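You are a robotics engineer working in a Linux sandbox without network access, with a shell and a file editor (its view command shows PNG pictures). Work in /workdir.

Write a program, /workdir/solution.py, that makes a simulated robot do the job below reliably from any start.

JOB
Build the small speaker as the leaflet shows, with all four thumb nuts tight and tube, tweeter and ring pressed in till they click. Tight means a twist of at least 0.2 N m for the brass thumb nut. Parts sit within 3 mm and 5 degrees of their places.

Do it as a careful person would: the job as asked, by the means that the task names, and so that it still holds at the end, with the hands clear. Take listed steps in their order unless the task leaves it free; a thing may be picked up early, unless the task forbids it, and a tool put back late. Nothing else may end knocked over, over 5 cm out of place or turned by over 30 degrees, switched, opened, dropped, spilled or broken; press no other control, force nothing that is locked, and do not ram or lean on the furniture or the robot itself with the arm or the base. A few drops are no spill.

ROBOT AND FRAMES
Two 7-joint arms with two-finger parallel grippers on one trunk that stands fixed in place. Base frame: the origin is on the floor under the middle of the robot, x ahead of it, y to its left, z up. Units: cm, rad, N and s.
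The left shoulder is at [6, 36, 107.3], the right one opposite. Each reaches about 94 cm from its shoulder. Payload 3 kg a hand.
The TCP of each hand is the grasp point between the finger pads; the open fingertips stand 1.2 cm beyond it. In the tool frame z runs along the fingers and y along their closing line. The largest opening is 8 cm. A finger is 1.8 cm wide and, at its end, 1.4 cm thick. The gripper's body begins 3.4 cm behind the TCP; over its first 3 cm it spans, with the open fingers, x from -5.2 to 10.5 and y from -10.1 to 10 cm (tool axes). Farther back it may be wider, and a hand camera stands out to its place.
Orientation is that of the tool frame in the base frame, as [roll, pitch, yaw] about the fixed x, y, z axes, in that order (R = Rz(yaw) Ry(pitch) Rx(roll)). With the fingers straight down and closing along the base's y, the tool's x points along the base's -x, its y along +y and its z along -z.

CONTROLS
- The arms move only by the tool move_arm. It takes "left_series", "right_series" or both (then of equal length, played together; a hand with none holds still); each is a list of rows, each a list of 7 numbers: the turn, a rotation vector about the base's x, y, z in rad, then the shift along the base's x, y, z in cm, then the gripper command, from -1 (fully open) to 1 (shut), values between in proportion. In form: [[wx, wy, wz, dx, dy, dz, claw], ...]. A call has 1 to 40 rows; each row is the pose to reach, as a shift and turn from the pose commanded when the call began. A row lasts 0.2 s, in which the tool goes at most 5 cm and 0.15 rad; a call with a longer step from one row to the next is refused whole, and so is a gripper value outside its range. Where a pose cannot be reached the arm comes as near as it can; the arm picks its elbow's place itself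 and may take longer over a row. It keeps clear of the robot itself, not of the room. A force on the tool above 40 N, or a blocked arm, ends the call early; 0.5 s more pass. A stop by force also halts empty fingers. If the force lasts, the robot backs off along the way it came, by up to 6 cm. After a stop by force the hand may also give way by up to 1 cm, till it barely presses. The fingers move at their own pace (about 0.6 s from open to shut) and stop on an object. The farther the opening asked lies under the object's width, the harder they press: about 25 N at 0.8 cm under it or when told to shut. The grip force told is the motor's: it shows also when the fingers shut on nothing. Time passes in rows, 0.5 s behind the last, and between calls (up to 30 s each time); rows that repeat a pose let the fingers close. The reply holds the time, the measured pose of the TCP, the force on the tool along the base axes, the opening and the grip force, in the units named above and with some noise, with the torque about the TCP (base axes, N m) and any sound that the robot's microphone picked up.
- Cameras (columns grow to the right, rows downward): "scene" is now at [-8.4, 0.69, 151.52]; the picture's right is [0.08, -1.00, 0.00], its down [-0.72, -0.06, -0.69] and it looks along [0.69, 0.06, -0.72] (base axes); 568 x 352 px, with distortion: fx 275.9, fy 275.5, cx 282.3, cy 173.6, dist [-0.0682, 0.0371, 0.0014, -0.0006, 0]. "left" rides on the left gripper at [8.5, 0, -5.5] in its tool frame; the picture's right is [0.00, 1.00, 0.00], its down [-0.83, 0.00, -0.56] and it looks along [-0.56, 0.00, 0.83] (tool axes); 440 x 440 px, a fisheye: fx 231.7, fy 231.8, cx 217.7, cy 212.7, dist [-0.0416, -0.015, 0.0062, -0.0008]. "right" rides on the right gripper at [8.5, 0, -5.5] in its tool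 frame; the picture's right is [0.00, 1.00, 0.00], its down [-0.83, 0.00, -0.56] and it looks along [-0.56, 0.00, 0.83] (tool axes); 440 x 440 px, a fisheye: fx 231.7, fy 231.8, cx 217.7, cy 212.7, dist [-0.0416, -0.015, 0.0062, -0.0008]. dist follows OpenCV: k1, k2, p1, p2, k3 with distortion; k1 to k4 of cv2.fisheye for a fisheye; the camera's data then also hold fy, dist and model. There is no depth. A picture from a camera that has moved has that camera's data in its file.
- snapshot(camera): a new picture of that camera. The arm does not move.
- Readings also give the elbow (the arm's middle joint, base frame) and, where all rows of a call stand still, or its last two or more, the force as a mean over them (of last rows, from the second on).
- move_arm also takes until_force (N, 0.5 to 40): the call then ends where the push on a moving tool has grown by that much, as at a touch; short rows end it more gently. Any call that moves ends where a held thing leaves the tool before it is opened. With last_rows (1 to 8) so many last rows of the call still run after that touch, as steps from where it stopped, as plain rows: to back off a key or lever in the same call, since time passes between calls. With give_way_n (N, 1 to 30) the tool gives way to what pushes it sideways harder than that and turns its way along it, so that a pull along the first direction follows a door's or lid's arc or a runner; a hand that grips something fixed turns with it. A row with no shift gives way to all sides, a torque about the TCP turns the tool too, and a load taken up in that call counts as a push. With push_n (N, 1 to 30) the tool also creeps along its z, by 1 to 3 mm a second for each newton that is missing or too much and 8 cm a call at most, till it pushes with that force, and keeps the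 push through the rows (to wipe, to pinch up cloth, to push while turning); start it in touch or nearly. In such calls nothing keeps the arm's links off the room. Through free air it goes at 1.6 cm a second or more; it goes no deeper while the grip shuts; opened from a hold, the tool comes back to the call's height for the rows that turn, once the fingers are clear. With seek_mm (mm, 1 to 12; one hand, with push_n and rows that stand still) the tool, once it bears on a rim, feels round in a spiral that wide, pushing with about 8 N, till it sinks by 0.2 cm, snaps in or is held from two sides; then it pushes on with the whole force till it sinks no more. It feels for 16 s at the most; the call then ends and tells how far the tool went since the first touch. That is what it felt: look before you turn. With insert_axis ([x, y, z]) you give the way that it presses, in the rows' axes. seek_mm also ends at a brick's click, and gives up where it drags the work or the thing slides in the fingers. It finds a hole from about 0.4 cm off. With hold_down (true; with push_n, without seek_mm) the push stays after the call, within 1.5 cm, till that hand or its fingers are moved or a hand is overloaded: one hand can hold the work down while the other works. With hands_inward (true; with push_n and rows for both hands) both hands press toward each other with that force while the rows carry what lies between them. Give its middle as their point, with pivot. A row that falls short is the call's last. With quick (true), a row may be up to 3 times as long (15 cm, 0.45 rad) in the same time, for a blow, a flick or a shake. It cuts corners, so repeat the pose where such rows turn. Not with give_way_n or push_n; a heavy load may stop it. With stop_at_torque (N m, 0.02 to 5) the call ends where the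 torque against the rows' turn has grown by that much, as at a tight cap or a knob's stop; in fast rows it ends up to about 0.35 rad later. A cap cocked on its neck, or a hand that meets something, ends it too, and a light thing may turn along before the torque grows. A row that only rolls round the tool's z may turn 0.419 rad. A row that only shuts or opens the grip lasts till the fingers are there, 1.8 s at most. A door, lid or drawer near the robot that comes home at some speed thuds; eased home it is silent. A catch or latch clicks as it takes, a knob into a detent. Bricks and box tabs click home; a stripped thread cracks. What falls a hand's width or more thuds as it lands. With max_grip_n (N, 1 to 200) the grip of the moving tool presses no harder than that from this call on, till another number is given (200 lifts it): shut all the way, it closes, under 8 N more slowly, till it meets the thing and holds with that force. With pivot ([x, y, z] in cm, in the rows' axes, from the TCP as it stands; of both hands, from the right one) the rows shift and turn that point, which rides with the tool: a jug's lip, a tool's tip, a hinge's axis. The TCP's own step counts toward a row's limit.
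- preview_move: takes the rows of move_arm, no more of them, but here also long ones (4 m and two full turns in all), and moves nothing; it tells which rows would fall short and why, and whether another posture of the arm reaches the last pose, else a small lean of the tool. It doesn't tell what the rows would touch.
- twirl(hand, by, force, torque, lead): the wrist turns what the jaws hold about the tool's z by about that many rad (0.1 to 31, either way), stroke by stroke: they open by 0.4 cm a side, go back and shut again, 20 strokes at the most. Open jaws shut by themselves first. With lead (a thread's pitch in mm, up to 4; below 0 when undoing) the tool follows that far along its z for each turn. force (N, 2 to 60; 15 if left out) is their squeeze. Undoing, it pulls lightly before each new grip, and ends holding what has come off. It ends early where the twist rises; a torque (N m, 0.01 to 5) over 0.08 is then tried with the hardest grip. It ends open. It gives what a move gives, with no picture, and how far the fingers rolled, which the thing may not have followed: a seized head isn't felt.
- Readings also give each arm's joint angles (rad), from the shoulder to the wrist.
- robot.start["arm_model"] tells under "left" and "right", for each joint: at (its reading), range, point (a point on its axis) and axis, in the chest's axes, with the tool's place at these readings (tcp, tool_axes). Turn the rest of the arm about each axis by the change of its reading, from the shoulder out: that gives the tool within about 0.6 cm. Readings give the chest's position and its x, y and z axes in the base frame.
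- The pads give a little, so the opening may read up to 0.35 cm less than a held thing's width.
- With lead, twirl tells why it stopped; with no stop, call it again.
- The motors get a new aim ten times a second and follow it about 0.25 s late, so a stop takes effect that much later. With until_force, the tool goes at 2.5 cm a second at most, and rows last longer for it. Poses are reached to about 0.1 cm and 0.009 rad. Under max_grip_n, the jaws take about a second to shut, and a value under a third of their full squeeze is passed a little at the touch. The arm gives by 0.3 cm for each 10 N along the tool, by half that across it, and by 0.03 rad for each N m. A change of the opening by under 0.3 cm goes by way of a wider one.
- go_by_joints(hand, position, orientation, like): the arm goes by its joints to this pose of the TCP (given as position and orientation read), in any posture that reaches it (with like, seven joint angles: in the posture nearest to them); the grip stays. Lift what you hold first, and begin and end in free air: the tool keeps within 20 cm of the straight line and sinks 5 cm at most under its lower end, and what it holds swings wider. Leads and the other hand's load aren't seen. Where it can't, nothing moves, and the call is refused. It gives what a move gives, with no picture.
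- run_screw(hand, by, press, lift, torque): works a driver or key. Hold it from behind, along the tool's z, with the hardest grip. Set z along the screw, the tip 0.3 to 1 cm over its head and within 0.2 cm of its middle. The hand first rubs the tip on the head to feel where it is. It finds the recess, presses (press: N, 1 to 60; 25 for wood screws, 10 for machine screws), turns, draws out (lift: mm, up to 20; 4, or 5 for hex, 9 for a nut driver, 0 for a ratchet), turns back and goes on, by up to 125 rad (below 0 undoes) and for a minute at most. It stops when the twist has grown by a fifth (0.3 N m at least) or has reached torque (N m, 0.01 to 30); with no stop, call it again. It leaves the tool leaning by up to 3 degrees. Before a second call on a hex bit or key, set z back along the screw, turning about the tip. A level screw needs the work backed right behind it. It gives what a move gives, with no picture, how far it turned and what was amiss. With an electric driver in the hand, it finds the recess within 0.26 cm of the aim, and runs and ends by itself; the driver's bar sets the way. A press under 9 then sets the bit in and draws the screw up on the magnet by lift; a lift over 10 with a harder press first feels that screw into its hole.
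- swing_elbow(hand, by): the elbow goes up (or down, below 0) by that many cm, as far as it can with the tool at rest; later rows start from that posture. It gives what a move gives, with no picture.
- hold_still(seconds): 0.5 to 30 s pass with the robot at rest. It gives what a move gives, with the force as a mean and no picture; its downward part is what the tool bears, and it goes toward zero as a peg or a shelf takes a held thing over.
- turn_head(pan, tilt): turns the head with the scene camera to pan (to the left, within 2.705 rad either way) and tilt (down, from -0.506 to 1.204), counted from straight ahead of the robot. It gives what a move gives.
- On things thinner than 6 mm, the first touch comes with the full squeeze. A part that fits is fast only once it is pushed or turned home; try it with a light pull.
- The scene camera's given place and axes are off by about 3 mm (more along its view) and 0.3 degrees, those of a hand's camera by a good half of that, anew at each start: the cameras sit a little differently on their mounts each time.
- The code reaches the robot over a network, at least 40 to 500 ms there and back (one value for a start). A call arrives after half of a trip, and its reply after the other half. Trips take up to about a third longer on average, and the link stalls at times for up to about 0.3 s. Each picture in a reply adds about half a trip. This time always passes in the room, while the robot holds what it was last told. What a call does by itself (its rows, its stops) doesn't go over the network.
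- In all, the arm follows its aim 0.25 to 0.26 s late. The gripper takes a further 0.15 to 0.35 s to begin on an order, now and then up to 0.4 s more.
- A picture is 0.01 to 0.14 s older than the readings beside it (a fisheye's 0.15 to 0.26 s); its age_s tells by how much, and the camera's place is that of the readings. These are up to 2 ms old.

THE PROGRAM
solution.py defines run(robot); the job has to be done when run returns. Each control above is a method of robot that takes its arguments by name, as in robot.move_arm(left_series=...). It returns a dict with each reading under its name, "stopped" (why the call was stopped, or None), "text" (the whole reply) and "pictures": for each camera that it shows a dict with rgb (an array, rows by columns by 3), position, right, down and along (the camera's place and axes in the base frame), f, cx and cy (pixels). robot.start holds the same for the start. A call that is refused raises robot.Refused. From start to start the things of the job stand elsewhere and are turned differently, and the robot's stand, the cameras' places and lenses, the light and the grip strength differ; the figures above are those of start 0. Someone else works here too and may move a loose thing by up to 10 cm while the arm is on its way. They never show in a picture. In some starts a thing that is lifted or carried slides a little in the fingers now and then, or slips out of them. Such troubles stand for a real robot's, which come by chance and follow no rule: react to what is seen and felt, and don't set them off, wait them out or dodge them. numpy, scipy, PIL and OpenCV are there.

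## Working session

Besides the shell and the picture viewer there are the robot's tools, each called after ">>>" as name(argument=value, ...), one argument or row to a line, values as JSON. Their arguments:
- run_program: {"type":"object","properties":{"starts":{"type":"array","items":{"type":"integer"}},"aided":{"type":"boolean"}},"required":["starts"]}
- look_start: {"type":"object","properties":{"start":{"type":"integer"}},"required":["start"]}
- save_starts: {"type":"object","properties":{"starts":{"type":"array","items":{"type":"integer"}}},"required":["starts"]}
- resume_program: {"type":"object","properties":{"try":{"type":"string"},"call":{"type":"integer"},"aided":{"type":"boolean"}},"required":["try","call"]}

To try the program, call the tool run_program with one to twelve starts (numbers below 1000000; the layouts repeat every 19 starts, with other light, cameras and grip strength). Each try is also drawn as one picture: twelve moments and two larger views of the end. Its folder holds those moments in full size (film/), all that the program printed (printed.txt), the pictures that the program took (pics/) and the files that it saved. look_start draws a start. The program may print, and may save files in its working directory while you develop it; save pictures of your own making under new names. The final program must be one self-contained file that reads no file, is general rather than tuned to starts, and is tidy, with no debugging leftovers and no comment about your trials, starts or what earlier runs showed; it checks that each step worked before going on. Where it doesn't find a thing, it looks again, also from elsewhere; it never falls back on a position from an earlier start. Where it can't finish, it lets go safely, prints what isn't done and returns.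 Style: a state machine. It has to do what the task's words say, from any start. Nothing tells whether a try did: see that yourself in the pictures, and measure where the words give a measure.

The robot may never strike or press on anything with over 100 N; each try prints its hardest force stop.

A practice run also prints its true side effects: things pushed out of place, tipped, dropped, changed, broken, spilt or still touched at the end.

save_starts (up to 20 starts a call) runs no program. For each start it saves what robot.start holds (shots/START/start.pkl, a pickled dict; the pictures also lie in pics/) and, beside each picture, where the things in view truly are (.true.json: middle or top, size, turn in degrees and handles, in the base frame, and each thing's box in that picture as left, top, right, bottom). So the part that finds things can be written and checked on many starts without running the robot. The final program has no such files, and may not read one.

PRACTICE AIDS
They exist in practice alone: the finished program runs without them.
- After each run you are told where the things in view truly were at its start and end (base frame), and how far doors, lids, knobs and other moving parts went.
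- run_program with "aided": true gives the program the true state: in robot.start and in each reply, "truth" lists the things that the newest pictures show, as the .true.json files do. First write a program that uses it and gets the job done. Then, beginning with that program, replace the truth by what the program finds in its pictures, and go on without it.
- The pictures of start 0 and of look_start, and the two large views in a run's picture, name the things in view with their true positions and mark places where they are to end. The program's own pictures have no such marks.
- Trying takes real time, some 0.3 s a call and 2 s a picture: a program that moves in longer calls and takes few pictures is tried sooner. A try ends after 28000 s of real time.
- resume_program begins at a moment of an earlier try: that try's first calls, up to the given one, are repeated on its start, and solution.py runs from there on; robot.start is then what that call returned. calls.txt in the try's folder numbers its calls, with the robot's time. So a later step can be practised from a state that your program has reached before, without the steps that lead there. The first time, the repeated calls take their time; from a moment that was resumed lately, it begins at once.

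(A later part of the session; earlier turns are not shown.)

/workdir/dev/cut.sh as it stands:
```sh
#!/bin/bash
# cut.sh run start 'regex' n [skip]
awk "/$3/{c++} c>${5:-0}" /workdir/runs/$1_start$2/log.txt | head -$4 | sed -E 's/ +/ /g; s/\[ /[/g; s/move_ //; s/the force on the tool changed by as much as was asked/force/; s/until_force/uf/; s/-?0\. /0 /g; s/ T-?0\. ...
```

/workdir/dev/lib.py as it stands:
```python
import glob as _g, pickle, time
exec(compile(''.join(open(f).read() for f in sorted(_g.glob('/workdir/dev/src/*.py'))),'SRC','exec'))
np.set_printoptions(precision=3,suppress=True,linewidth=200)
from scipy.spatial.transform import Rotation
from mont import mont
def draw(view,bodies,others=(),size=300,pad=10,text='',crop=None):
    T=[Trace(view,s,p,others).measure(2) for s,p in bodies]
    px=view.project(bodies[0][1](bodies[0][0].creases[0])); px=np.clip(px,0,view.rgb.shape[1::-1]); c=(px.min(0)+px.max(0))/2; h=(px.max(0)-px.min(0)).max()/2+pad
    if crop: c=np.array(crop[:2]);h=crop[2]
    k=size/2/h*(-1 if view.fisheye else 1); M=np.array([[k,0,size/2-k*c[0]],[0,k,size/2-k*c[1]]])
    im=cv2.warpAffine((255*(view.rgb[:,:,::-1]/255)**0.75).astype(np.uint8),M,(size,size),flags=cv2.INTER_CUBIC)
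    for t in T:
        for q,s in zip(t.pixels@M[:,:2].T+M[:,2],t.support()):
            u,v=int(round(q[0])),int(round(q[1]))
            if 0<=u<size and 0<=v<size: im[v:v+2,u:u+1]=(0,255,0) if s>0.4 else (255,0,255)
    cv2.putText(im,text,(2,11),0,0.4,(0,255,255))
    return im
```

```bash
cd /workdir; cat dev/src/75_plans.py
```

```text
# ---------------------------------------------------------------- planning

def lattice(blocks):
    points = []
    for _, _, x, y, z0, z1, a, b in blocks:
        runs = [np.linspace(c - h, c + h, math.ceil(h * 1.8) + 1) for c, h in ((x, a), (y, b))]
        points += itertools.product(*runs, (z0, z1))
    return np.array(points)


HAND_BODY = lattice(hand_blocks(0)[8:])
SHUT_FINGERS = lattice(hand_blocks(0.01)[:8])
PINCH = Pose(UP * 0.8)  # where the fingertips hold a part, in the tool frame
TALLEST = 5.6  # cm that a loose part stands above the mat
ELBOW_ROOM = Solid(rod(WHITE, 5.5, 0, 2))  # kept free about a part that is to be taken next
SLIDE_COST, MOVE_COST = 1.0, 3.0  # of sliding the cabinet, and of setting a part down on the way
PASS_COST, SNATCH_COST = 7.0, 22.0  # of passing a part to the other hand, and of a rough grasp


def fingers(opening):
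    return SHUT_FINGERS + np.sign(SHUT_FINGERS) * EY * opening / 2


def clearance(arm, pose, terrain, opening, margin=0.0, shifts=0.0):
    """How far the hand could sink from this pose, or from each shift of it, before it comes too near the terrain."""
    return np.minimum.reduce([terrain.room(pose(fingers(opening)) + shifts, 0.25 + margin),
                              terrain.room(pose(HAND_BODY) + shifts, 0.5 + margin) - 0.2,
                              terrain.room(arm.wrist(pose)[None] + shifts, 4) - 6.5])


def route(arm, goal, terrain):
    """Waypoints to above the goal that keep the hand and its load clear of everything.

    They also pass over any part that lies unknown, but a load is not lifted higher for that."""
    line = [arm.pose, *arm.way(arm.pose, [goal], 3.5)]
    points = np.vstack([HAND_BODY, fingers(arm.gap), fingers(arm.opening)])
    if arm.load:
        points = np.vstack([points, arm.held(arm.load.kind.solid.creases[0])])
    need = [pose.p[2] + max(0, 1.6 - terrain.room(pose(points), 2.5)) for pose in line]
    safe = [terrain.mat.p[2] + TALLEST - (points @ pose.R[2]).min() for pose in line]
    need = np.maximum(need, np.minimum(safe, np.maximum.accumulate(need)) if arm.load else safe)
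    heights = np.minimum(np.maximum.accumulate(need), np.maximum.accumulate(need[::-1])[::-1])
    return [pose.at_height(heights[max(0, k - 1):k + 2].max()) for k, pose in enumerate(line)] + [goal.at_height(need[-1])]


def vantage(arm, target, yaws, terrain, offset):
    """A pose with one of these yaws that has the target in clear view, at about this offset in the tool frame."""
    for (rise, lean), yaw in itertools.product(sorted(
            itertools.product((0, 3, 6, 10, 15), (0, 0.2, 0.4, 0.6, 0.8, -0.3)), key=lambda o: o[0] + 12 * abs(o[1])), yaws):
        pose = tool_pose([0, 0, 0], yaw, arm.outward(target) * lean)
        pose = pose.shifted(target - pose(offset) + UP * rise)
        sight = np.linspace(pose(CAMERA_MOUNT.p), target, 24)[:-4]
        if arm.reaches(pose) and clearance(arm, pose, terrain, 8, 1.5) > 1.5 and terrain.room(sight, 0.75) > 0:
            return pose
    return arm.within_reach(tool_pose(target + UP * 20, arm.bearing(target)))


def seat(arm, kind, place, held):
    """The tool's pose that puts a part, held so, at this place."""
    wish = arm.middle_yaw(place.p) + ROLL if kind.solid is NUT else place.yaw
    spin = wish - arm.lean_and_yaw(place @ held.inverse())[1]
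    if not kind.round:
        spin -= wrap(spin, kind.period)
    return place @ standing([0, 0, 0], spin) @ held.inverse()


def receiving_pose(taker, giver):
    """The pose in which the taker gets the giver's load in the proper grip, clear of the giver's fingers."""
    kind = giver.load.kind
    busy = giver.pose(fingers(giver.gap))

    def merit(pose):
        room = np.linalg.norm(pose(fingers(kind.width))[:, None] - busy, axis=2).min()
        return min(room, 1.5) - 0.1 * abs(taker.lean_and_yaw(pose)[1] - 0.35 * taker.sign)

    return max((giver.pose @ giver.held @ kind.grip @ Pose(R=spin) for spin in kind.holds[0][2]), key=merit)


def strain(arm, pose):
    """The cost of working at this pose: it grows as the arm comes to full stretch."""
    spare = arm.spare_reach(pose)
    return np.where(spare > 0, 2 * np.clip(1 - spare / 1.5, 0, 1) ** 2, np.inf)


class Grasp:
    """A way to take a part. A direct one allows fitting it; after any other it is set down for the taker.

    Before it can be used, its blockers have to be moved and the cabinet slid by its shift."""

    def __init__(self, arm, part, pose, part_pose, width, square, cost, rough=False):
        self.arm = self.taker = arm
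        self.part = part
        self.pose = pose
        self.approach = pose.shifted(2.5 * (UP - pose.axis))
        self.held = pose.inverse() @ part_pose
        self.width = width
        self.rough = rough
        self.opening = min(8.0, width + (1.1 if part.kind.solid is BAFFLE else 1.8))
        self.square = square
        self.cost = cost
        self.direct = False
        self.blockers = []
        self.shift = np.zeros(3)

    @property
    def ready(self):
        return not self.blockers and not self.shift.any()

    @property
    def inverted(self):
        """Whether the part is held by its underside, and large enough for the other hand to take it by its top."""
        return self.held.axis[2] > 0.92 and self.part.kind.solid is not NUT

    def like(self, other):
        return self.arm is other.arm and self.pose.angle_to(other.pose) < 0.25 and norm(self.pose.p - other.pose.p) < 2

    def clear_of_part(self):
        """Whether the open fingers get past the part to their hold, and the hand has room there."""
        solid = self.part.kind.solid
        hand = np.vstack([HAND_BODY, fingers(self.opening), fingers(self.width + 0.3)]) + UP * 0.1
        beside, across, depth = self.held(solid.creases[0]).T
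        in_the_way = (abs(beside) < 0.9) & (abs(across) > self.opening / 2) & (-3.4 < depth) & (depth < 1.1)
        return not (in_the_way.any() or solid.stuff_at(self.held.local(hand)).any())

    def clear_of(self, terrain, margin=0.0, shifts=0.0):
        least = -0.2 if self.rough or self.part.kind.solid is GASKET else 0.05
        return np.all([clearance(self.arm, self.pose.toward(self.approach, share), terrain, self.opening, margin, shifts)
                       > least for share in ((0,) if self.pose.axis[2] < -0.99 else (0, 0.4, 1))], axis=0)


class Stands:
    """The shifts by which the cabinet can be slid, the first being none, with their costs and the parts in their way."""

    def __init__(self, bench, arms, handles):
        shifts = np.array([(0, 0, 0), *itertools.product(np.arange(-8, 5.1, 0.5), np.arange(-12, 12.1, 0.5), [0])])
        ways = np.linspace(0.25, 1, 4)[:, None, None] * shifts[:, None, None]
        aground = [part for part in bench.parts if part.pose and not bench.carries(part)]
        movable = [part for part in aground if part.kind.solid not in (BAFFLE, GASKET)]
        fixed = Terrain(bench.mat, [(part.kind.solid, part.pose) for part in aground if part not in movable])
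        rim = bench.cabinet(CABINET.creases[0][CABINET.creases[0][:, 2] < 0.01] + ways)
        free = (abs(fixed.height(rim, 0.25) - bench.mat.p[2]) < 0.3).all((1, 2))
        free &= np.any([arm.spare_reach((bench.cabinet @ grip).shifted(shifts @ bench.cabinet.R.T)) > 0.2
                        for arm, grip, _ in handles], axis=0) & (np.linalg.norm(shifts, axis=1) > 0.9)
        free[0] = True
        self.shifts = shifts[free] @ bench.cabinet.R.T
        self.costs = 0.03 * abs(shifts[free, 1]) + 0.04 * shifts[free, 0]
        for k, step in enumerate([step for step in bench.steps if not step.done][1:6]):
            place = bench.cabinet @ step.place @ step.kind.grip
            source = (bench.part_for(step).pose or place).p
            arm = min(arms, key=lambda arm: norm(source - arm.shoulder))
            self.costs += 0.3 * 0.8 ** k * np.minimum(strain(arm, place.shifted(self.shifts)), 1)
        self.costs += SLIDE_COST - self.costs.min()
        self.costs[0] = 0
        self.blocked = {}
        for part in movable:
            points = part.kind.solid.creases[0]
            points = bench.cabinet.local(part.pose(points[::len(points) // 80 + 1]))
            self.blocked[part] = (abs(points - ways[free])[..., :2] < CABINET.high[:2] + 0.3).all(3).any((1, 2))
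            self.blocked[part][0] = False

    def costs_with(self, prices):
        """The costs, with those of moving the parts in the way; some parts have their own prices."""
        return self.costs + sum(np.where(blocked, prices.get(part, MOVE_COST), 0) for part, blocked in self.blocked.items())


class Planner:
    """Chooses grasps, free spots and the cabinet's stand from what is known of the bench."""

    def __init__(self, bench, arms):
        self.bench = bench
        self.arms = arms

    def handles(self):
        """(arm, grip in the cabinet's frame, opening) for each hold by which the cabinet can be slid now."""
        bench = self.bench
        holds = [(standing([-5.65, 0, RIM], QUARTER) @ Pose(R=DOWN), 3.3)]
        if bench.closed:
            solid = BAFFLE if bench.loose("tube") else WOOFER
            holds = [(step.place @ step.kind.grip, step.kind.width + 1.1) for step in bench.steps if step.kind.solid is solid]
        holds = [(arm, grip @ standing([0, 0, 0], spin), opening)
                 for arm, (grip, opening), spin in itertools.product(self.arms, holds, (0, math.pi))]
        return [(arm, grip, opening) for arm, grip, opening in holds if arm.reaches(bench.cabinet @ grip)]

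    def candidates(self, arm, part, ground):
        """The grasps of the part that the arm reaches, at the cost of their own awkwardness."""
        kind, base = part.kind, part.pose
        if kind.round:
            base = tool_pose(base.p, math.atan2(base.axis[1], base.axis[0]), swing(UP, base.axis + 1e-4 * EX)) @ Pose(R=DOWN)
        for number, (width, height, spins) in enumerate(kind.holds):
            pinch = base @ kind.grip.at_height(height) @ PINCH
            skews = np.arange(-4, 5) * 0.08 if len(spins) == 2 else [0]
            for spin, pitch, skew in itertools.product(spins, np.radians(np.arange(-180, 180, 7.5)), skews):
                deeper = max(0, width / 2 * abs(skew) - 0.46)
                pose = pinch @ Pose(R=spin @ turn(EY * pitch)) @ Pose(UP * deeper, turn(EX * skew)) @ PINCH.inverse()
                if pose.axis[2] > -0.6 or not arm.reaches(pose):
                    continue
                square = not (number or pitch or skew)
                lift = 0 if square or kind.solid is GASKET else np.clip(0.12 - ground.room(pose(fingers(width + 1)), 0.5), 0, 0.6)
                lean, yaw = arm.lean_and_yaw(pose)
                cost = (MOVE_COST * (not square) + norm(lean) ** 2 + 12 * abs(skew) + 2 * lift + 0.3 * number
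                        + 0.08 * abs(yaw - arm.bearing(pose.p)) + 0.3 * max(0, 1 - arm.spare_reach(pose))
                        + 0.004 * abs(pose.p[1] - arm.shoulder[1]))
                grasp = Grasp(arm, part, pose.shifted(UP * lift), base, width, square, cost)
                # Pitched far backward, the camera would meet the mat before the part stands upright.
                grasp.cost += PASS_COST if grasp.inverted else pitch ** 2 + max(0, 3 * (pitch - 0.45), -9 * (pitch + 0.8))
                bars_other_hand = grasp.inverted and not number and not kind.round
                if not bars_other_hand:
                    yield grasp

    def snatches(self, arm, part, ground):
        """As a last resort, rough grasps from above, in which the part may turn.

        To get deep into the open cabinet, the hand lies along it and dips one of its ends."""
        bench, solid = self.bench, part.kind.solid
        outline, middle = part.pose(solid.creases[0]), part.pose(solid.middle)
        pinches = [Pose(middle, turn(arm.outward(middle) * lean) @ spin) for spin in ANY_SPIN for lean in (0, 0.15, 0.3, 0.5)]
        if bench.carries(part) and not bench.closed:
            heights = np.linspace(middle[2], outline[:, 2].max() - 0.35, 3)
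            turns = itertools.product(np.linspace(-0.4, 0.4, 21), np.linspace(-0.2, 0.2, 7), (0, 0.1, -0.1))
            pinches = [Pose(middle, bench.cabinet.R @ turn(by)).at_height(z) for by in turns for z in heights]
        for pinch in pinches:
            pose = pinch @ Pose(R=DOWN) @ PINCH.inverse()
            pose = pose.shifted(UP * np.clip(0.12 - ground.room(pose(fingers(part.kind.width + 1)), 0.5), 0, 0.6))
            beside, across, depth = pose.local(outline).T
            across = across[(depth < 1.3) & (abs(beside) <= max(1.2, np.median(abs(beside))))]
            if len(across) and 1 < np.ptp(across) < 7.4 and arm.reaches(pose):
                width = np.ptp(across)
                cost = SNATCH_COST + pinch.tilt + 0.2 * (width + norm(pinch.p - middle))
                yield Grasp(arm, part, pose @ Pose(EY * (across.min() + width / 2)), part.pose, width, False, cost, rough=True)

    def grasp(self, part, step, favourite, refused, pinned):
        """The best grasp of the part, for this step or just to move it; None if there is none.

        It is by choice like the favourite and unlike the refused ones, and the pinned parts stay where they are."""
        bench, kind = self.bench, part.kind
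        whole, bare, housing = bench.terrain(part), Terrain(bench.mat, []), bench.terrain(*bench.parts)
        near = {other: Terrain(bench.mat, [(other.kind.solid, other.pose)]) for other in bench.parts
                if other.pose and 0 < norm(other.pose.p - part.pose.p) < 13 + other.kind.solid.radius}
        stands = Stands(bench, self.arms, [] if bench.carries(part) else self.handles())
        before = stands.costs_with(dict.fromkeys([part, *pinned], np.inf))
        onward = dict.fromkeys(self.arms, 0)
        if step:
            place = (bench.cabinet @ step.place @ kind.grip).shifted(stands.shifts)
            onward = {arm: (stands.costs_with({part: 0}) + strain(arm, place)).min() for arm in self.arms}
        shared = min(onward.values()) + 1 < max(onward.values()) and self.free_spots(kind, whole, *self.arms)
        grasps = [grasp for arm in self.arms for ways in (self.candidates, self.snatches) for grasp in ways(arm, part, bare)]
        for grasp in grasps:
            grasp.cost += 2 * sum(map(grasp.like, refused)) - 0.2 * bool(favourite and grasp.like(favourite))
        best, least = None, np.inf
        for grasp in sorted(grasps, key=lambda grasp: grasp.cost):
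            if grasp.cost >= least:
                break
            if not grasp.clear_of(whole):
                grasp.opening = min(8.0, grasp.width + 0.85)
            if not (grasp.clear_of(bare) and grasp.arm.reaches(grasp.approach) and (grasp.square or grasp.clear_of_part())):
                continue
            grasp.blockers = [other for other, terrain in near.items() if not grasp.clear_of(terrain)]
            grasp.cost += sum(np.inf if other in pinned else MOVE_COST + 0.7 for other in grasp.blockers)
            grasp.cost += 0.25 * sum(not grasp.clear_of(whole, margin) for margin in (0.5, 1.5))
            if grasp.cost >= least:
                continue
            clear = grasp.clear_of(housing, 0.25, -stands.shifts[:, None])
            clear[0] = grasp.clear_of(housing)
            grasp.taker = min(self.arms, key=lambda arm: onward[arm] + (arm is not grasp.arm)) if shared else grasp.arm
            later = min(20, onward[grasp.taker] + (grasp.taker is not grasp.arm)) + MOVE_COST * grasp.square
            now = np.full(len(clear), np.inf)
            if step and grasp.square:
                now = strain(grasp.arm, seat(grasp.arm, kind, bench.cabinet @ step.place, grasp.held).shifted(stands.shifts))
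            costs = np.where(clear, grasp.cost + before + np.minimum(now, later), np.inf)
            k = costs.argmin()
            if costs[k] < least:
                best, least = grasp, costs[k]
                grasp.cost, grasp.shift, grasp.direct = least, stands.shifts[k], now[k] < later
                grasp.blockers += [other for other, blocked in stands.blocked.items() if blocked[k]]
        return best

    def drag_path(self, arm, part, place):
        """Poses of the tool that draw a pad, under the fingertips, as far toward the place as there is room; or None."""
        cabinet, terrain = self.bench.cabinet, self.bench.terrain(part)
        pad = standing(part.pose(PAD.middle) + UP * PAD.middle[2] / abs(part.pose.axis[2]), part.pose.yaw)
        spin = wrap(place.yaw - pad.yaw, math.pi)
        # A pad follows a turn only while it slides, so a turn comes with a detour toward the cabinet's middle.
        detour = unit(flat(cabinet.p - place.p)) * min(1.5, 15 * abs(spin)) * (abs(spin) > 0.04)
        way = [standing(place.p + by, pad.yaw + spin).at_height(pad.p[2]) for by in (detour, 0)]
        holds = sorted(itertools.product((0, -0.6, 0.6, -1.2, 1.2), (0, -0.7, 0.7, -1.3, 1.3), np.arange(-0.6, 0.61, 0.1)), key=norm)
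        for share, margin, (x, y, yaw) in itertools.product((1, 0.5, 0.25), (0.25, 0), holds):
            start = tool_pose(pad([x, y, 1.2]), cabinet.yaw + yaw)
            path = [start] + [pad.toward(goal, share) @ pad.inverse() @ start for goal in way]
            if all(arm.reaches(pose) and clearance(arm, pose, terrain, arm.opening, margin) > -0.05
                   for pose in [start, *arm.way(start, path[1:], 0.8)]):
                return path
        return None

    def free_spots(self, kind, terrain, arm, taker):
        """(cost, point) for the spots on the mat where the arm can leave such a part for the taker; cheapest first."""
        level = self.bench.mat.p[2]
        size = kind.solid.high[1]
        spots = terrain.grid(self.bench.mat.p, MAT.high[:2], 1.5).reshape(-1, 3)
        grips = Pose(spots + kind.grip.p, DOWN)
        spare = np.minimum(arm.spare_reach(grips), taker.spare_reach(grips))
        free = (terrain.height(spots, size + 1.5) < level + 0.1) & (terrain.height(spots, -3.25) > level - 0.1)
        crowding = (CABINET.high[:2] + (9, 17) - abs(self.bench.cabinet.local(spots)[:, :2])).min(1).clip(0)
        costs = (0.3 * sum(terrain.height(spots, -margin) < level - 0.1 for margin in (4.5, 6.5)) + 0.3 * (spare < 3)
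                 + 0.25 * sum(terrain.height(spots, size + margin) > level + h for margin, h in ((3.5, 0.5), (6, 3)))
                 + 0.15 * crowding)
        return [(costs[k], spots[k]) for k in np.argsort(costs) if free[k] and spare[k] > 1]

    def set_down_pose(self, arm, taker, waiting):
        """The tool's pose that stands the load, as upright as may be, out of the way of the waiting grasps."""
        bench, kind = self.bench, arm.load.kind
        terrain = Terrain(bench.mat, bench.bodies() + [(ELBOW_ROOM, Pose(grasp.part.pose.p)) for grasp in waiting]
                          + [(CABINET, bench.cabinet.shifted(grasp.shift)) for grasp in waiting])
        spots = sorted(((cost + 0.015 * norm(spot - arm.pose.p) + (norm(flat(spot - arm.pose.p)) < 4), spot)
                        for cost, spot in self.free_spots(kind, terrain, arm, taker)), key=lambda option: option[0])
        slant = swing(-UP, arm.held.axis)
        options = []
        for (cost, spot), spin, tilt in itertools.product(
                spots[:25] + spots[25::4], np.arange(0, 6.2, math.pi / 6), np.arange(0, norm(slant) + 0.01, 0.12)):
            R = turn(UP * spin) @ (turn(-unit(slant) * tilt) @ arm.held.R).T
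            pose = resting(kind.solid, R @ arm.held.R, spot) @ arm.held.inverse()
            if pose.axis[2] < -0.65 and arm.reaches(pose) and arm.spare_reach(pose.shifted(-4 * pose.axis)) > 0:
                yaw = arm.lean_and_yaw(pose)[1]
                # A part that may fall back is laid so that the hand can then take it the other way round.
                one_way = tilt > 0.4 and abs(yaw - arm.middle_yaw(spot)) < 1
                options.append((cost + 3 * tilt + one_way + 0.08 * abs(yaw - arm.bearing(spot)), pose))
        outline = arm.held(kind.solid.creases[0])
        return next((pose for margin in (1.25, 0.5) for _, pose in sorted(options, key=lambda option: option[0])
                     if terrain.room(pose(outline), margin + 0.5) > -0.1
                     and clearance(arm, pose, terrain, arm.gap + 1.5, margin) > -0.2 * (kind.solid is GASKET)
                     and terrain.room(pose(HAND_BODY), 0.5 + margin) > 0.6), None)
```

```bash
cd /workdir; dev/cut.sh 037 404 'FORCED' 75; cat dev/rec.py
```

```text
PRINT FORCED gasket
 204 t453 l[11][0.01 0 0.02 -5.58 -25.4 9.87 1. ] -> [75.81 2.05 87.3 ] F[0 0.3 -0.2] gap0.01/24 j7 0.55 sp2 
PRINT left gasket: the gasket slipped out of the fingers
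== recover [left gasket] t453 cpu59
 205 t455 l[1][0 0 0 0 0 0 0.8] max_grip_n=200 -> [75.81 2.05 87.3 ] F[-0.3 -0.4 -0.6] gap0.82/0 j7 0.55 sp2 
 206 t456 l[3][0 0 0 0.08 -0.31 2.83 0.8 ] -> [75.84 1.83 90.36] F[-0.4 0.3 -0.2] gap0.82/0 j7 0.54 sp2 
== choose [left gasket] t456 cpu59
== search [left gasket] t456 cpu59
 207 t459 l[8][-0.09 -0.18 0.02 2.05 1.69 11.3 -1. ] -> [78.01 3.5 101.73] F[-0.2 0 -0.9] gap7.99/0 j7 0.55 sp2 
 208 pic 56 left
 209 t464 l[15][0.27 -0.13 -1.47 -4.39 -5.19 -7.35 -1. ] -> [73.6 -1.37 94.4 ] F[0 0.3 0.7] gap7.99/0 j7 -0.73 sp5 
 210 pic 57 left
 cab True cabinet [75.89 -6.07 73.86] yaw1 tilt0.0 ERR [-0.11 -0.07 0.06] tilt 0 dyaw -1
 part gasket [77.17 11.62 75.62] yaw2 tilt41.1
== choose [left gasket] t464 cpu60
 grasp left [76.09 12.62 76.51] lean,yaw 0.0 -0.0 0.79 open 8.0 direct False cost 25.37 gasket SHIFT [-0.36 -5.51 0 ] BLOCK []
== slide_cabinet [left gasket] t464 cpu61
 211 t471 l[18][-0.06 0.21 1.45 -31.51 41.49 13.71 -1. ] -> [41.89 40.11 108.19] F[-0.1 0.9 1.5] gap7.99/0 j7 -0.23 sp4 
 212 t476 r[18][0 0 1.6 28.66 33.77 -20.8 0.21] -> [70.6 -6. 87.06] F[0.8 0.2 1. ] gap3.12/0 j7 -1.07 sp3 
 213 pic 58 right
 cab True cabinet [75.86 -5.98 73.86] yaw1 tilt0.0 ERR [-0.14 0.02 0.06] tilt 0 dyaw -1
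 214 t478 r[2][0 0 0 -0.03 0.08 -1.98 0.21] -> [70.58 -5.94 85.1 ] F[0.4 0.4 0 ] gap3.12/0 j7 -1.07 sp3 
 215 t479 r[4][0 0 0 0 -0.02 -1.99 0.21] uf=4 -> [70.55 -6.07 83.29] F[-0.3 0 -0.1] gap3.12/0 j7 -1.07 sp3 
 216 t481 r[1][0 0 0 0 0 0 1.] -> [70.56 -6.09 83.28] F[1.2 -0.3 -0.4] T-0.13 gap1.96/30 j7 -1.07 sp3 
 217 t484 r[10][0 0 0 -0.41 -5.5 0.06 1. ] -> [70.16 -11.28 83.27] F[-1.8 7.7 0.9] T0.21 gap1.96/30 j7 -1.15 sp3 
 218 t486 r[1][0 0 0 0 0 0 0.33] -> [70.17 -11.29 83.28] F[0 0.3 -0.7] gap2.68/0 j7 -1.15 sp3 
 219 t488 r[6][0 0 0.01 -0.03 0.31 6. 0.33] -> [70.08 -11.39 89.36] F[0.2 0.1 -0.1] gap2.68/0 j7 -1.16 sp3 
 220 pic 59 right
 cab True cabinet [75.36 -11.13 73.86] yaw3 tilt0.0 ERR [-0.14 -0.03 0.06] tilt 0 dyaw -0
== choose [left gasket] t488 cpu62
 grasp left [76.09 12.62 76.51] lean,yaw 0.0 -0.0 0.79 open 8.0 direct False cost 24.27 gasket
== locate [left gasket] t488 cpu63
 221 t494 r[15][-0.01 0.01 -1.61 -28.16 -28.7 18.71 0.33] -> [41.92 -40.08 108.08] F[0.6 -0.2 -0.2] gap2.68/0 j7 -0.12 sp0 
 222 t498 l[18][0 0 -0.11 37.18 -28.71 -24.37 -1. ] -> [78.95 11.32 83.72] F[0.1 0.5 0.7] gap7.99/0 j7 0.35 sp4 
 223 t500 l[2][0 0 0 0.03 0 -0.83 -1. ] uf=4 -> [79.1 11.35 82.92] F[0.7 -1.6 0.9] gap7.99/0 j7 0.35 sp4 
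 224 pic 60 left
 225 t504 l[11][0 0 0.9 -3.07 1.31 -1.34 -1. ] -> [76.21 12.59 81.52] F[0.1 0.3 0.7] gap7.99/0 j7 1.21 sp3 
 226 pic 61 left
 sight True gasket [77.18 11.61 75.73] yaw-178 tilt40.1 ERR [-0.02 0.03 0.02] tilt 140 dyaw 0
 follow cpu 0.0
 grasp left [76.06 12.65 76.62] lean,yaw 0.0 -0.0 0.79 open 8.0 direct False cost 24.08 gasket
== pick [left gasket] t504 cpu65
 227 t507 l[2][0 0 0 -0.04 0.03 -1.89 -1. ] -> [76.18 12.58 79.48] F[-0.4 -0.7 -0.3] gap7.99/0 j7 1.21 sp2 
 228 t510 l[6][0 0 0 -0.01 0.01 -2.98 -1. ] uf=4 -> [76.03 12.59 76.64] F[0.3 0.3 -0.4] gap7.99/0 j7 1.21 sp3 
 229 t512 l[1][0 0 0 0 0 0 1.] -> [76.04 12.61 76.67] F[-0.5 -0.8 -0.1] gap0.01/20 j7 1.22 sp3 
PRINT left gasket: the fingers did not shut on the gasket as planned
== recover [left gasket] t512 cpu65
 230 t513 l[1][0 0 0 0 0 0 0.8] max_grip_n=200 -> [76.04 12.61 76.67] F[-0.9 -0.1 0 ] gap0.80/0 j7 1.22 sp3 
 231 t515 l[4][0 0 0 -0.02 -0.04 3.05 0.8 ] -> [76.09 12.66 79.7 ] F[0.3 -1.1 -0.6] gap0.80/0 j7 1.21 sp3 
== review [left gasket] t515 cpu65
 232 t518 l[9][0 0 -0.61 4.96 0.93 14.02 -1. ] -> [81.12 13.54 93.38] F[-0.1 0.5 -0.1] gap7.99/0 j7 0.56 sp2 
 233 pic 62 left
 234 t522 l[13][0 0 -1.2 -2.32 -5.15 0.04 -1. ] -> [78.85 8.42 93.78] F[0 -1.1 0.1] gap7.99/0 j7 -0.50 sp4 
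 235 pic 63 left
 follow cpu 0.2
 236 t526 l[10][-0.29 -0.28 0.42 -4.7 -18.61 4.84 -1. ] -> [74.03 -10.28 98.6 ] F[0.7 -0.1 -0.7] gap7.99/0 j7 0.21 sp5 
 237 pic 64 left
 cab True cabinet [75.34 -11.18 73.86] yaw3 tilt0.0 ERR [-0.16 -0.08 0.06] tilt 0 dyaw -0
== choose [left gasket] t526 cpu66
 grasp left [76.06 12.65 76.62] lean,yaw 0.0 -0.0 -2.36 open 8.0 direct False cost 24.28 gasket
== locate [left gasket] t526 cpu67
 238 t531 l[13][0.35 0.21 -0.85 3.39 19.77 -15.6 -1. ] -> [77.31 9.62 83.15] F[0.4 -0.5 -0.1] gap7.99/0 j7 -0.87 sp6 
 239 pic 65 left
 240 t535 l[11][0 0 -0.9 -1.34 3.1 -1.35 -1. ] -> [76.05 12.66 81.76] F[1.1 0.1 -0.3] gap7.99/0 j7 -1.72 sp9 
 241 pic 66 left
 sight True gasket [77.88 10.39 77.6 ] yaw-111 tilt45.7 ERR [-2.17 2.42 3.78] tilt 180 dyaw -76
 follow cpu 0.0
 grasp left [77.67 10.25 78.6 ] lean,yaw -0.05 -0.11 -2.06 open 7.6 direct False cost 4.22 gasket
 242 t539 l[5][-0.07 -0.1 0.29 1.34 -2.27 2.19 -1. ] -> [77.3 10.3 83.98] F[-0.8 -0.1 0 ] gap7.99/0 j7 -1.40 sp9 
 243 t540 l[1][0 0 0 0.01 0.01 -0.27 -1. ] uf=4 -> [77.32 10.42 83.58] F[-0.3 0.1 0.1] gap7.99/0 j7 -1.40 sp9 
 244 pic 67 left
 sight True gasket [79.92 7.84 73.86] yaw145 tilt0.0 ERR [-0.08 -0.06 0.08] tilt 180 dyaw -0
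 follow cpu 0.1
 grasp left [79.53 7.61 75.35] lean,yaw -0.05 -0.14 -0.79 open 7.1 direct False cost 25.77 gasket SHIFT [1.24 -5.45 0 ] BLOCK []
== choose [left gasket] t540 cpu71
"""Load what wrap.py recorded: R=records(folder); job,view=restore(R,pic)"""
from lib import *
def records(d):
    R={}
    with open(d+'/rec.pkl','rb') as f:
        while True:
            try: r=pickle.load(f); R[r['pic']]=r
            except Exception: return R
def P_(x): return None if x is None else Pose(*x)
class _Rob: start={s+k:[0,0,0] for s in ("left","right") for k in ("_position","_orientation")}
def restore(R,pic):
    r=R[pic]; j=Job(_Rob()); b=j.bench; b.mat=P_(r['mat']); b.cabinet=P_(r['cabinet'])
    for s,d in zip(b.steps,r['done']): s.done=d
    b.parts=[]
    for n,p in r['parts']: q=Part(KINDS[n]); q.pose=P_(p); b.parts.append(q)
    j.part=None if r['part'] is None else b.parts[r['part']]; j.step=next((s for s in b.steps if not s.done),None)
    for a in j.arms:
        d=r['arms'][a.side]; a.camera.seat=P_(d['seat']); a.camera.white=d['white']; P=P_(d['pose']); Rm=P.R
        j.readings.update({a.side+'_position':P.p,a.side+'_orientation':[math.atan2(Rm[2,1],Rm[2,2]),-math.asin(Rm[2,0]),P.yaw],a.side+'_finger_gap':d['gap'],a.side+'_elbow':a.shoulder})
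        if d['held']: a.held=P_(d['held']); a.load=j.part
        if a.side==r['arm']: j.arm=a
    return j
def view(R,pic,j):
    r=R[pic]; p=dict(r['picture'],rgb=cv2.imdecode(r['png'],1))
    if r['cam']=='scene': return View(p,Camera())
    return View(p,[a for a in j.arms if a.side==r['cam']][0].camera,r['arms'][r['cam']]['gap'])
def truth(R,pic,name): return [t for t in R[pic]['truth'] or [] if name in t['name'].split()]
import re
def sightings(d,name,state='locate'):
    """pic lists of each sight_part of this kind"""
    out=[];last=[]
    for l in open(d+'/log.txt'):
        m=re.match(r'\s+\d+ pic (\d+)',l)
        if m: last.append(int(m[1]))
        if l.startswith('=='): st=l.split()[1]; last=[]
        if 'sight True '+name in l and st==state: out.append(last[:])
    return out
```

```bash
cd /workdir; dev/cut.sh 037 404 'FORCED' 400 | grep -E "sight|grasp|PRINT|gap0.0|part|==" | sed -n 22,110p | cut -c1-150
```

```text
 grasp left [76.06 12.65 76.62] lean,yaw 0.0 -0.0 -2.36 open 8.0 direct False cost 24.28 gasket
== locate [left gasket] t526 cpu67
 sight True gasket [77.88 10.39 77.6 ] yaw-111 tilt45.7 ERR [-2.17 2.42 3.78] tilt 180 dyaw -76
 grasp left [77.67 10.25 78.6 ] lean,yaw -0.05 -0.11 -2.06 open 7.6 direct False cost 4.22 gasket
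 sight True gasket [79.92 7.84 73.86] yaw145 tilt0.0 ERR [-0.08 -0.06 0.08] tilt 180 dyaw -0
 grasp left [79.53 7.61 75.35] lean,yaw -0.05 -0.14 -0.79 open 7.1 direct False cost 25.77 gasket SHIFT [1.24 -5.45 0 ] BLOCK []
== choose [left gasket] t540 cpu71
 grasp left [79.53 7.61 75.35] lean,yaw -0.05 -0.14 -0.79 open 7.1 direct False cost 25.77 gasket SHIFT [1.24 -5.45 0 ] BLOCK []
== slide_cabinet [left gasket] t540 cpu71
== choose [left gasket] t566 cpu71
 grasp left [79.53 7.61 75.35] lean,yaw -0.05 -0.14 -0.79 open 8.0 direct False cost 24.89 gasket
== locate [left gasket] t566 cpu72
 sight True gasket [79.93 7.84 73.86] yaw145 tilt0.0 ERR [-0.07 -0.06 0.08] tilt 180 dyaw 0
 grasp left [79.55 7.6 75.35] lean,yaw -0.05 -0.14 -0.79 open 8.0 direct False cost 24.69 gasket
== pick [left gasket] t581 cpu73
 265 t590 l[1][0 0 0 0 0 0 1.] -> [79.62 7.55 75.47] F[-0.4 0.2 0.6] gap0.01/23 j7 -0.37 sp1 
PRINT left gasket: the fingers did not shut on the gasket as planned
== recover [left gasket] t590 cpu73
== review [left gasket] t593 cpu73
== choose [left gasket] t604 cpu73
 grasp left [79.55 7.6 75.35] lean,yaw -0.05 -0.14 -0.79 open 8.0 direct False cost 26.89 gasket
== locate [left gasket] t604 cpu74
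 sight True gasket [80.33 8.17 73.86] yaw143 tilt0.0 ERR [-0.07 -0.03 0.08] tilt 180 dyaw 0
 grasp left [79.99 7.98 75.36] lean,yaw -0.05 -0.14 -0.79 open 7.9 direct False cost 26.41 gasket
== pick [left gasket] t615 cpu75
 282 t623 l[1][0 0 0 0 0 0 1.] -> [80.1 7.98 75.55] F[0.3 1.3 0 ] gap0.01/23 j7 -0.38 sp1 
PRINT left gasket: the fingers did not shut on the gasket as planned
== recover [left gasket] t623 cpu75
== review [left gasket] t626 cpu75
== choose [left gasket] t637 cpu75
 grasp left [81.13 9.29 75.33] lean,yaw -0.05 -0.14 -3.53 open 8.0 direct False cost 28.80 gasket SHIFT [0 0 0.] BLOCK ['woofer']
 grasp left [81.91 16.99 78.44] lean,yaw 0.01 0.0 0.06 open 7.6 direct False cost 3.10 woofer
== locate [left gasket] t637 cpu76
 sight True woofer [81.9 17.06 73.86] yaw3 tilt0.0 ERR [0 0.06 0.07] tilt 0 dyaw 0
 grasp left [81.9 17.06 78.46] lean,yaw -0.0 -0.0 0.06 open 7.6 direct False cost 2.90 woofer
== pick [left gasket] t647 cpu77
== set_down [left gasket] t656 cpu77
== choose [left gasket] t666 cpu78
 grasp left [81.06 9.42 75.39] lean,yaw -0.1 -0.28 -3.53 open 8.0 direct False cost 24.97 gasket
== locate [left gasket] t666 cpu78
 sight True gasket [81.09 8.96 73.86] yaw139 tilt0.0 ERR [-0.11 -0.04 0.08] tilt 180 dyaw 0
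 grasp left [81.02 9.43 75.35] lean,yaw -0.1 -0.28 -3.53 open 8.0 direct False cost 24.77 gasket
== pick [left gasket] t677 cpu79
 312 t683 l[1][0 0 0 0 0 0 1.] -> [80.96 9.51 75.45] F[0.6 1.4 -0.4] gap0.00/23 j7 -2.85 sp7 
PRINT left gasket: the fingers did not shut on the gasket as planned
== recover [left gasket] t683 cpu79
== review [left gasket] t686 cpu79
== choose [left gasket] t703 cpu80
 grasp left [81.12 9.34 75.33] lean,yaw -0.05 -0.14 -0.39 open 8.0 direct False cost 25.08 gasket
== locate [left gasket] t703 cpu80
 sight True gasket [81.4 9.41 73.86] yaw138 tilt0.0 ERR [0 0.01 0.09] tilt 180 dyaw 0
 grasp left [81.44 9.81 75.34] lean,yaw -0.05 -0.14 -0.39 open 8.0 direct False cost 24.64 gasket
== pick [left gasket] t713 cpu81
 330 t719 l[1][0 0 0 0 0 0 1.] -> [81.45 9.81 75.34] F[0.3 0.2 0.3] gap0.00/24 j7 -0.05 sp0 
PRINT left gasket: the fingers did not shut on the gasket as planned
== recover [left gasket] t719 cpu81
== review [left gasket] t722 cpu81
== choose [left gasket] t733 cpu81
 grasp left [81.18 9.34 75.37] lean,yaw -0.05 -0.14 -0.79 open 7.7 direct False cost 26.33 gasket
== locate [left gasket] t733 cpu82
 sight True gasket [81.48 9.59 73.86] yaw138 tilt0.0 ERR [-0.02 -0.01 0.09] tilt 180 dyaw -1
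 grasp left [81.25 9.52 75.37] lean,yaw -0.05 -0.14 -0.79 open 7.7 direct False cost 26.13 gasket
== pick [left gasket] t745 cpu83
 347 t752 l[1][0 0 0 0 0 0 1.] -> [81.15 9.52 75.51] F[-0.4 -0.2 -0.2] gap0.00/23 j7 -0.42 sp0 
PRINT left gasket: the fingers did not shut on the gasket as planned
== recover [left gasket] t752 cpu83
== review [left gasket] t756 cpu83
== choose [left gasket] t767 cpu83
 grasp left [82.61 10.54 75.39] lean,yaw -0.05 -0.14 -0.79 open 7.8 direct False cost 26.34 gasket
== locate [left gasket] t767 cpu84
 sight True gasket [82.73 10.53 73.86] yaw133 tilt0.0
 grasp left [82.61 10.56 75.38] lean,yaw -0.05 -0.14 -0.79 open 7.8 direct False cost 26.14 gasket
== pick [left gasket] t777 cpu85
 363 t783 l[1][0 0 0 0 0 0 1.] -> [82.57 10.74 75.48] F[0.4 0.7 0.2] gap0.01/21 j7 -0.43 sp1 
PRINT left gasket: the fingers did not shut on the gasket as planned
== recover [left gasket] t783 cpu85
== review [left gasket] t787 cpu85
== choose [left gasket] t798 cpu85
== locate [left gasket] t798 cpu86
 sight True gasket [84.4 12.01 73.86] yaw132 tilt0.0
PRINT left gasket: the gasket cannot be gripped as it lies
== recover [left gasket] t807 cpu86
== review [left gasket] t810 cpu86
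== choose [left gasket] t823 cpu87
== locate [left gasket] t823 cpu87
 sight True gasket [84.37 12. 73.86] yaw132 tilt0.0
PRINT left gasket: the gasket cannot be gripped as it lies
== recover [left gasket] t832 cpu88
== review [left gasket] t834 cpu88
```

```bash
cd /workdir; sed -n 95,189p dev/src/20_solids.py; cat dev/mont.py; ls runs/037_start404 runs/037_start404/film
```

```text
            points, tangents = [], []
            for kind, _, x, y, z0, z1, a, b in self.shapes:
                if kind:
                    for r, z in ((a, z0), (b, z1)) if kind == 1 else ():
                        t = self._spaced(2 * math.pi * r, 12) * 2 * math.pi
                        points.append(np.c_[x + r * np.cos(t), y + r * np.sin(t), z + 0 * t])
                        tangents.append(np.c_[-np.sin(t), np.cos(t), 0 * t])
                    continue
                half = np.array([a, b, (z1 - z0) / 2])
                for k, s, t in itertools.product(range(3), (-1, 1), (-1, 1)):
                    run = self._spaced(2 * half[k]) * 2 - 1
                    points.append(np.roll(np.c_[run, s + 0 * run, t + 0 * run], k, 1) * half + [x, y, (z0 + z1) / 2])
                    tangents.append(np.tile(np.eye(3)[k], (len(run), 1)))
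            points, tangents = np.vstack(points), np.vstack(tangents)
            once = np.unique(points.round(3), axis=0, return_index=True)[1]
            points, tangents = points[once], tangents[once]
            u = unit(np.cross(tangents, np.where(abs(tangents[:, 2:]) > 0.5, EX, UP)))
            t = (np.arange(24)[:, None, None] + 0.5) * math.pi / 12
            around = np.cos(t) * u + np.sin(t) * np.cross(tangents, u)
            stuff = self.stuff_at(points + 0.01 * around)
            air = stuff == AIR
            mixed = stuff.max(0) != np.where(air, 99, stuff).min(0)
            sharp = (air.sum(0) > 0) & (air.sum(0) < 24) & (mixed | (abs(air.sum(0) - 12) > 2))
            self._creases = points[sharp], tangents[sharp], unit((around * air[..., None]).sum(0))[sharp]
        return self._creases

    def outlines(self, eye):
        """As creases, with the lines added where the cones' sides turn away from the eye."""
        parts = [self.creases]
        for (kind, stuff, x, y, z0, z1, a, b), slope in zip(self.shapes, self.slope):
            share = (a + slope * (eye[2] - z0)) / (math.hypot(eye[0] - x, eye[1] - y) + 1e-9)
            if not kind or stuff == AIR or abs(share) >= 1:
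                continue
            run = self._spaced(z1 - z0, 1)[:, None]
            for side in (-1, 1):
                t = math.atan2(eye[1] - y, eye[0] - x) + side * math.acos(share)
                out = np.array([math.cos(t), math.sin(t), 0])
                line = (b - a) * out + (z1 - z0) * UP
                parts.append(([x, y, z0] + a * out + run * line, 0 * run + line / norm(line), 0 * run + out))
        return [np.vstack(column) for column in zip(*parts)]


STUD_X, BAY_Y, PEG_Y = 4.1, 8.5, 2.4
TUBE_X, TWEETER_X = -2.9, 2.37
FLOOR, RIM, STUD_TOP = 1.2, 8.0, 11.0
STUDS = [(x * STUD_X, y * BAY_Y) for y in (1, -1) for x in (1, -1)]

CABINET = Solid(
    block(WOOD, 6.25, 14, 0, RIM), block(AIR, 5.05, 12.8, FLOOR, RIM),
    *[block(WOOD, 0.875, 1.0, FLOOR, RIM, math.copysign(4.175, x), y) for x, y in STUDS],
    *[rod(STEEL, 0.3, RIM, STUD_TOP, x, y) for x, y in STUDS],
    *[rod(BLACK, 0.5, FLOOR, 1.6, 0, y) for y in (PEG_Y, -PEG_Y)],
    *[rod(STEEL, 0.2, 1.6, 2.3, 0, y) for y in (PEG_Y, -PEG_Y)], step=0.6, rounding=0.1)
MAT = Solid(
    block(FELT, 17.6, 38.0, -0.8, 0), *[block(WOOD, 5.65, 0.5, 0, 0.7, -10.2, y) for y in (4.2, -4.2)],
    *[block(WOOD, 0.35, 2.0, 0, 0.7, x, y) for x in (5.15, 11.45) for y in (32.5, -32.5)], step=1.2)
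BAFFLE = Solid(
    block(WHITE, 6.25, 14, 0, 0.9), rod(AIR, 1.52, 0, 0.9, TWEETER_X), rod(AIR, 1.33, 0, 0.9, TUBE_X),
    *[rod(AIR, 2.37, 0, 0.9, 0, y) for y in (BAY_Y, -BAY_Y)],
    *[rod(AIR, 0.35, 0, 0.9, x, y) for x, y in STUDS], step=0.4)
BOARD = Solid(
    block(OCHRE, 2.9, 3.0, 0, 0.14), *[rod(AIR, 0.24, 0, 0.14, 0, y) for y in (PEG_Y, -PEG_Y)],
    *[block(YELLOW, 0.45, 1.25, 0.14, 0.96, x) for x in (2.2, -2.2)],
    rod(BLACK, 1.3, 0.14, 0.3), rod(COPPER, 1.2, 0.3, 1.7), rod(BLACK, 1.3, 1.7, 1.83))
PAD = Solid(block(BLUE, 2.85, 2.38, 0, 2.47), step=0.3, rounding=0.27, gamma=1.2)
GASKET = Solid(
    block(RED, 5.2, 2.89, 0, 0.25), rod(AIR, 2.39, 0, 0.25), *[rod(AIR, 0.36, 0, 0.25, x) for x in (STUD_X, -STUD_X)],
    step=0.3)
WOOFER = Solid(
    rod(STEEL, 2.0, 0, 1.8), curve(BLACK, 1.7, 2.25, 1.8, 3.4), block(BLACK, 5.2, 2.9, 3.4, 4.2),
    curve(BLACK, 2.55, 2.3, 4.2, 4.42), curve(TEAL, 0.8, 2.08, 3.0, 4.2), cone(AIR, 0.7, 2.03, 3.15, 4.2),
    curve(AIR, 2.03, 2.25, 4.2, 4.42), curve(BLACK, 0.7, 0.3, 3.15, 3.5),
    *[rod(AIR, 0.36, 3.4, 4.2, x) for x in (STUD_X, -STUD_X)], step=0.3)
NUT = Solid(rod(BRASS, 0.75, 0, 0.35), rod(BRASS, 1.2, 0.35, 1.38), rod(AIR, 0.3, 0, 1.38), step=0.15)
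TUBE = Solid(
    rod(GREY, 1.27, 0, 3.6), rod(GREY, 1.79, 3.6, 4.47), rod(AIR, 1.02, 0, 3.8), curve(AIR, 1.02, 1.5, 3.8, 4.47),
    step=0.2, faintness=2.5)
TWEETER = Solid(
    rod(STEEL, 1.45, 0, 1.6), rod(BLACK, 2.3, 1.6, 2.45), rod(BLACK, 1.22, 2.45, 3.15),
    cone(STEEL, 1.03, 0.99, 3.15, 3.21), curve(STEEL, 0.99, 0.7, 3.21, 3.52), curve(STEEL, 0.7, 0.1, 3.52, 3.7),
    step=0.2)
RING = Solid(rod(ORANGE, 2.24, 0, 1.28), rod(AIR, 1.32, 0, 0.65), curve(AIR, 1.32, 2.15, 0.65, 1.28), step=0.2)


def hand_blocks(gap):
    """The hand at this opening as blocks in the tool frame: fingers first, then body, camera and wrist."""
    finger = [(0.9, 0.0, 1.4, -0.7, 1.2), (1.0, 0.7, 1.95, -1.5, -0.7), (1.05, 1.2, 2.5, -2.3, -1.5),
              (1.05, 0.8, 2.6, -3.4, -2.3)]
    return [block(BLACK, hx, (y1 - y0) / 2, z0, z1, 0, side * (gap + y0 + y1) / 2)
            for hx, y0, y1, z0, z1 in finger for side in (1, -1)] + [
        block(WHITE, 1.7, 10.1, -4.0, -3.4), block(WHITE, 2.7, 10.2, -10.0, -3.9),
        block(BLACK, 1.4, 1.8, -8.3, -4.5, -3.8), block(BLACK, 1.7, 1.5, -8.6, -4.9, 9.3),
        block(BLACK, 2.7, 0.8, -10.0, -7.0, 5.3), block(WHITE, 5.0, 5.0, -24.0, -10.0)]


import sys, cv2, numpy as np
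def mont(files,out,cols=2,scale=1.0,crop=None,rot=False,label=True):
    ims=[]
    for f in files:
        im=cv2.imread(f) if isinstance(f,str) else f
        if crop: im=im[crop[1]:crop[3],crop[0]:crop[2]]
        if rot: im=im[::-1,::-1]
        im=cv2.resize(im,None,fx=scale,fy=scale,interpolation=cv2.INTER_CUBIC if scale>=1 else cv2.INTER_AREA)
        if label and isinstance(f,str): cv2.putText(im,'/'.join(f.split('/')[-3:]).replace('/pics',''),(3,12),0,0.4,(0,255,255),1)
        ims.append(im)
    h=max(i.shape[0] for i in ims); w=max(i.shape[1] for i in ims)
    rows=(len(ims)+cols-1)//cols
    M=np.zeros((rows*h,cols*w,3),np.uint8)
    for k,i in enumerate(ims): M[k//cols*h:k//cols*h+i.shape[0],k%cols*w:k%cols*w+i.shape[1]]=i
    cv2.imwrite(out,M)
if __name__=='__main__':
    import argparse
    a=argparse.ArgumentParser(); a.add_argument('files',nargs='+'); a.add_argument('-o',default='/tmp/m.png'); a.add_argument('-c',type=int,default=2); a.add_argument('-s',type=float,default=1); a.add_argument('-k',default=None); a.add_argument('-r',action='store_true')
    g=a.parse_args(); mont(g.files,g.o,min(g.c,len(g.files)),g.s,[int(x) for x in g.k.split(',')] if g.k else None,g.r)
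runs/037_start404:
calls.txt
film
film.png
log.txt
pics
printed.txt
rec.pkl
solution.py

runs/037_start404/film:
00_0s.png
01_32s.png
02_58s.png
03_129s.png
04_172s.png
05_213s.png
06_272s.png
07_338s.png
08_420s.png
09_584s.png
10_717s.png
11_863s.png
```

```bash
cd /workdir; dev/cut.sh 037 409 'FORCED baffle' 200 | grep -vE "^ ?[0-9]+ t[0-9]+ [lr]\[" | head -70; dev/cut.sh 037 409 '== carry .baffle' 14
```

```text
PRINT FORCED baffle
PRINT baffle: the baffle slipped out of the fingers
== recover [baffle] t239 cpu26
== choose [baffle] t242 cpu26
== search [baffle] t242 cpu26
 132 pic 40 right
 134 pic 41 right
 cab True cabinet [72.11 -2.79 73.79] yaw-0 tilt0.0 ERR [0.01 0.01 -0.01] tilt 0 dyaw -0
 part baffle None
== choose [baffle] t250 cpu31
== search [baffle] t250 cpu31
 136 pic 42 right
 138 pic 43 right
 140 pic 44 right
 142 pic 45 right
 144 pic 46 right
 146 pic 47 right
 148 t286 go_by hand=right position=[41.94, -39.97, 108.07] orientation=[-3.14, -0.003, 3.138] like=[-0.1, -0.6, 0.0, 2.6, 0.0, 1.1, -0.1] -> [41.93 -39.98 108.08] F[0 -0.2 0.1] gap8.02/0 j7
 150 pic 48 left
 152 pic 49 left
 154 pic 50 left
 156 pic 51 left
 158 pic 52 left
 160 pic 53 left
PRINT baffle: a baffle is nowhere to be seen
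== recover [baffle] t304 cpu50
== review [baffle] t315 cpu50
 163 pic 54 left
 165 pic 55 left
 follow cpu 0.1
 167 pic 56 left
 cab True cabinet [72.06 -2.8 73.79] yaw-0 tilt0.0 ERR [-0.04 0 -0.01] tilt 0 dyaw -0
== choose [baffle] t326 cpu52
== search [baffle] t326 cpu52
 169 pic 57 left
 171 pic 58 left
 173 pic 59 left
 175 pic 60 left
 177 pic 61 left
 179 pic 62 left
 182 pic 63 right
 184 pic 64 right
 186 pic 65 right
 188 pic 66 right
 190 pic 67 right
 192 pic 68 right
PRINT baffle: a baffle is nowhere to be seen
== recover [baffle] t372 cpu70
== review [baffle] t383 cpu70
 195 pic 69 right
 197 pic 70 right
 follow cpu 0.1
 199 pic 71 right
 cab False cabinet [72.06 -2.8 73.79] yaw-0 tilt0.0 ERR [-0.04 0 -0.01] tilt 0 dyaw -0
== find_cabinet [baffle] t394 cpu72
 201 pic 72 scene
PRINT baffle: the cabinet had to be looked for
== recover [baffle] t399 cpu74
== review [baffle] t402 cpu74
 204 pic 73 right
 206 pic 74 right
 follow cpu 0.7 FOLLOWED nut [50.09 -33.02 73.24] yaw-0 tilt25.4 -> [50.1 -33.08 74.59] yaw-149 tilt144.3
 208 pic 75 right
 cab False cabinet [71.76 -1.42 73.79] yaw1 tilt0.0 ERR [-0.34 1.38 -0.01] tilt 0 dyaw 1
== find_cabinet [baffle] t415 cpu76
 210 pic 76 scene
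PRINT baffle: the cabinet had to be looked for
== recover [baffle] t419 cpu78
== review [baffle] t423 cpu78
 213 pic 77 right
== carry [baffle] t235 cpu26
PRINT FORCED baffle
 128 t239 r[13][0.01 -0.6 0 13.17 -0.15 17.29 1. ] -> [66.82 -2.74 95.09] F[0 -1.4 0 ] gap0.01/28 j7 -0.15 sp6 
PRINT baffle: the baffle slipped out of the fingers
== recover [baffle] t239 cpu26
 129 t240 r[1][0 0 0 0 0 0 0.8] max_grip_n=200 -> [66.83 -2.74 95.09] F[-0.5 0.5 0.4] gap0.81/0 j7 -0.15 sp6 
 130 t242 r[3][0 0 0 -0.06 0.05 2.95 0.8 ] -> [66.81 -2.68 98.08] F[-0.5 0.8 0.8] gap0.81/0 j7 -0.22 sp6 
== choose [baffle] t242 cpu26
== search [baffle] t242 cpu26
 131 t246 r[20][0.47 0.47 -1.52 4.99 -0.01 -0.3 -1. ] -> [71.84 -2.81 97.82] F[0.2 0 0.3] gap8.02/0 j7 0.65 sp6 
 132 pic 40 right
 133 t250 r[13][0 0 1.2 -3.19 4.67 0 -1. ] -> [68.65 1.91 97.79] F[-0.8 -0.1 -0.7] gap8.02/0 j7 -0.39 sp8 
 134 pic 41 right
 cab True cabinet [72.11 -2.79 73.79] yaw-0 tilt0.0 ERR [0.01 0.01 -0.01] tilt 0 dyaw -0
```

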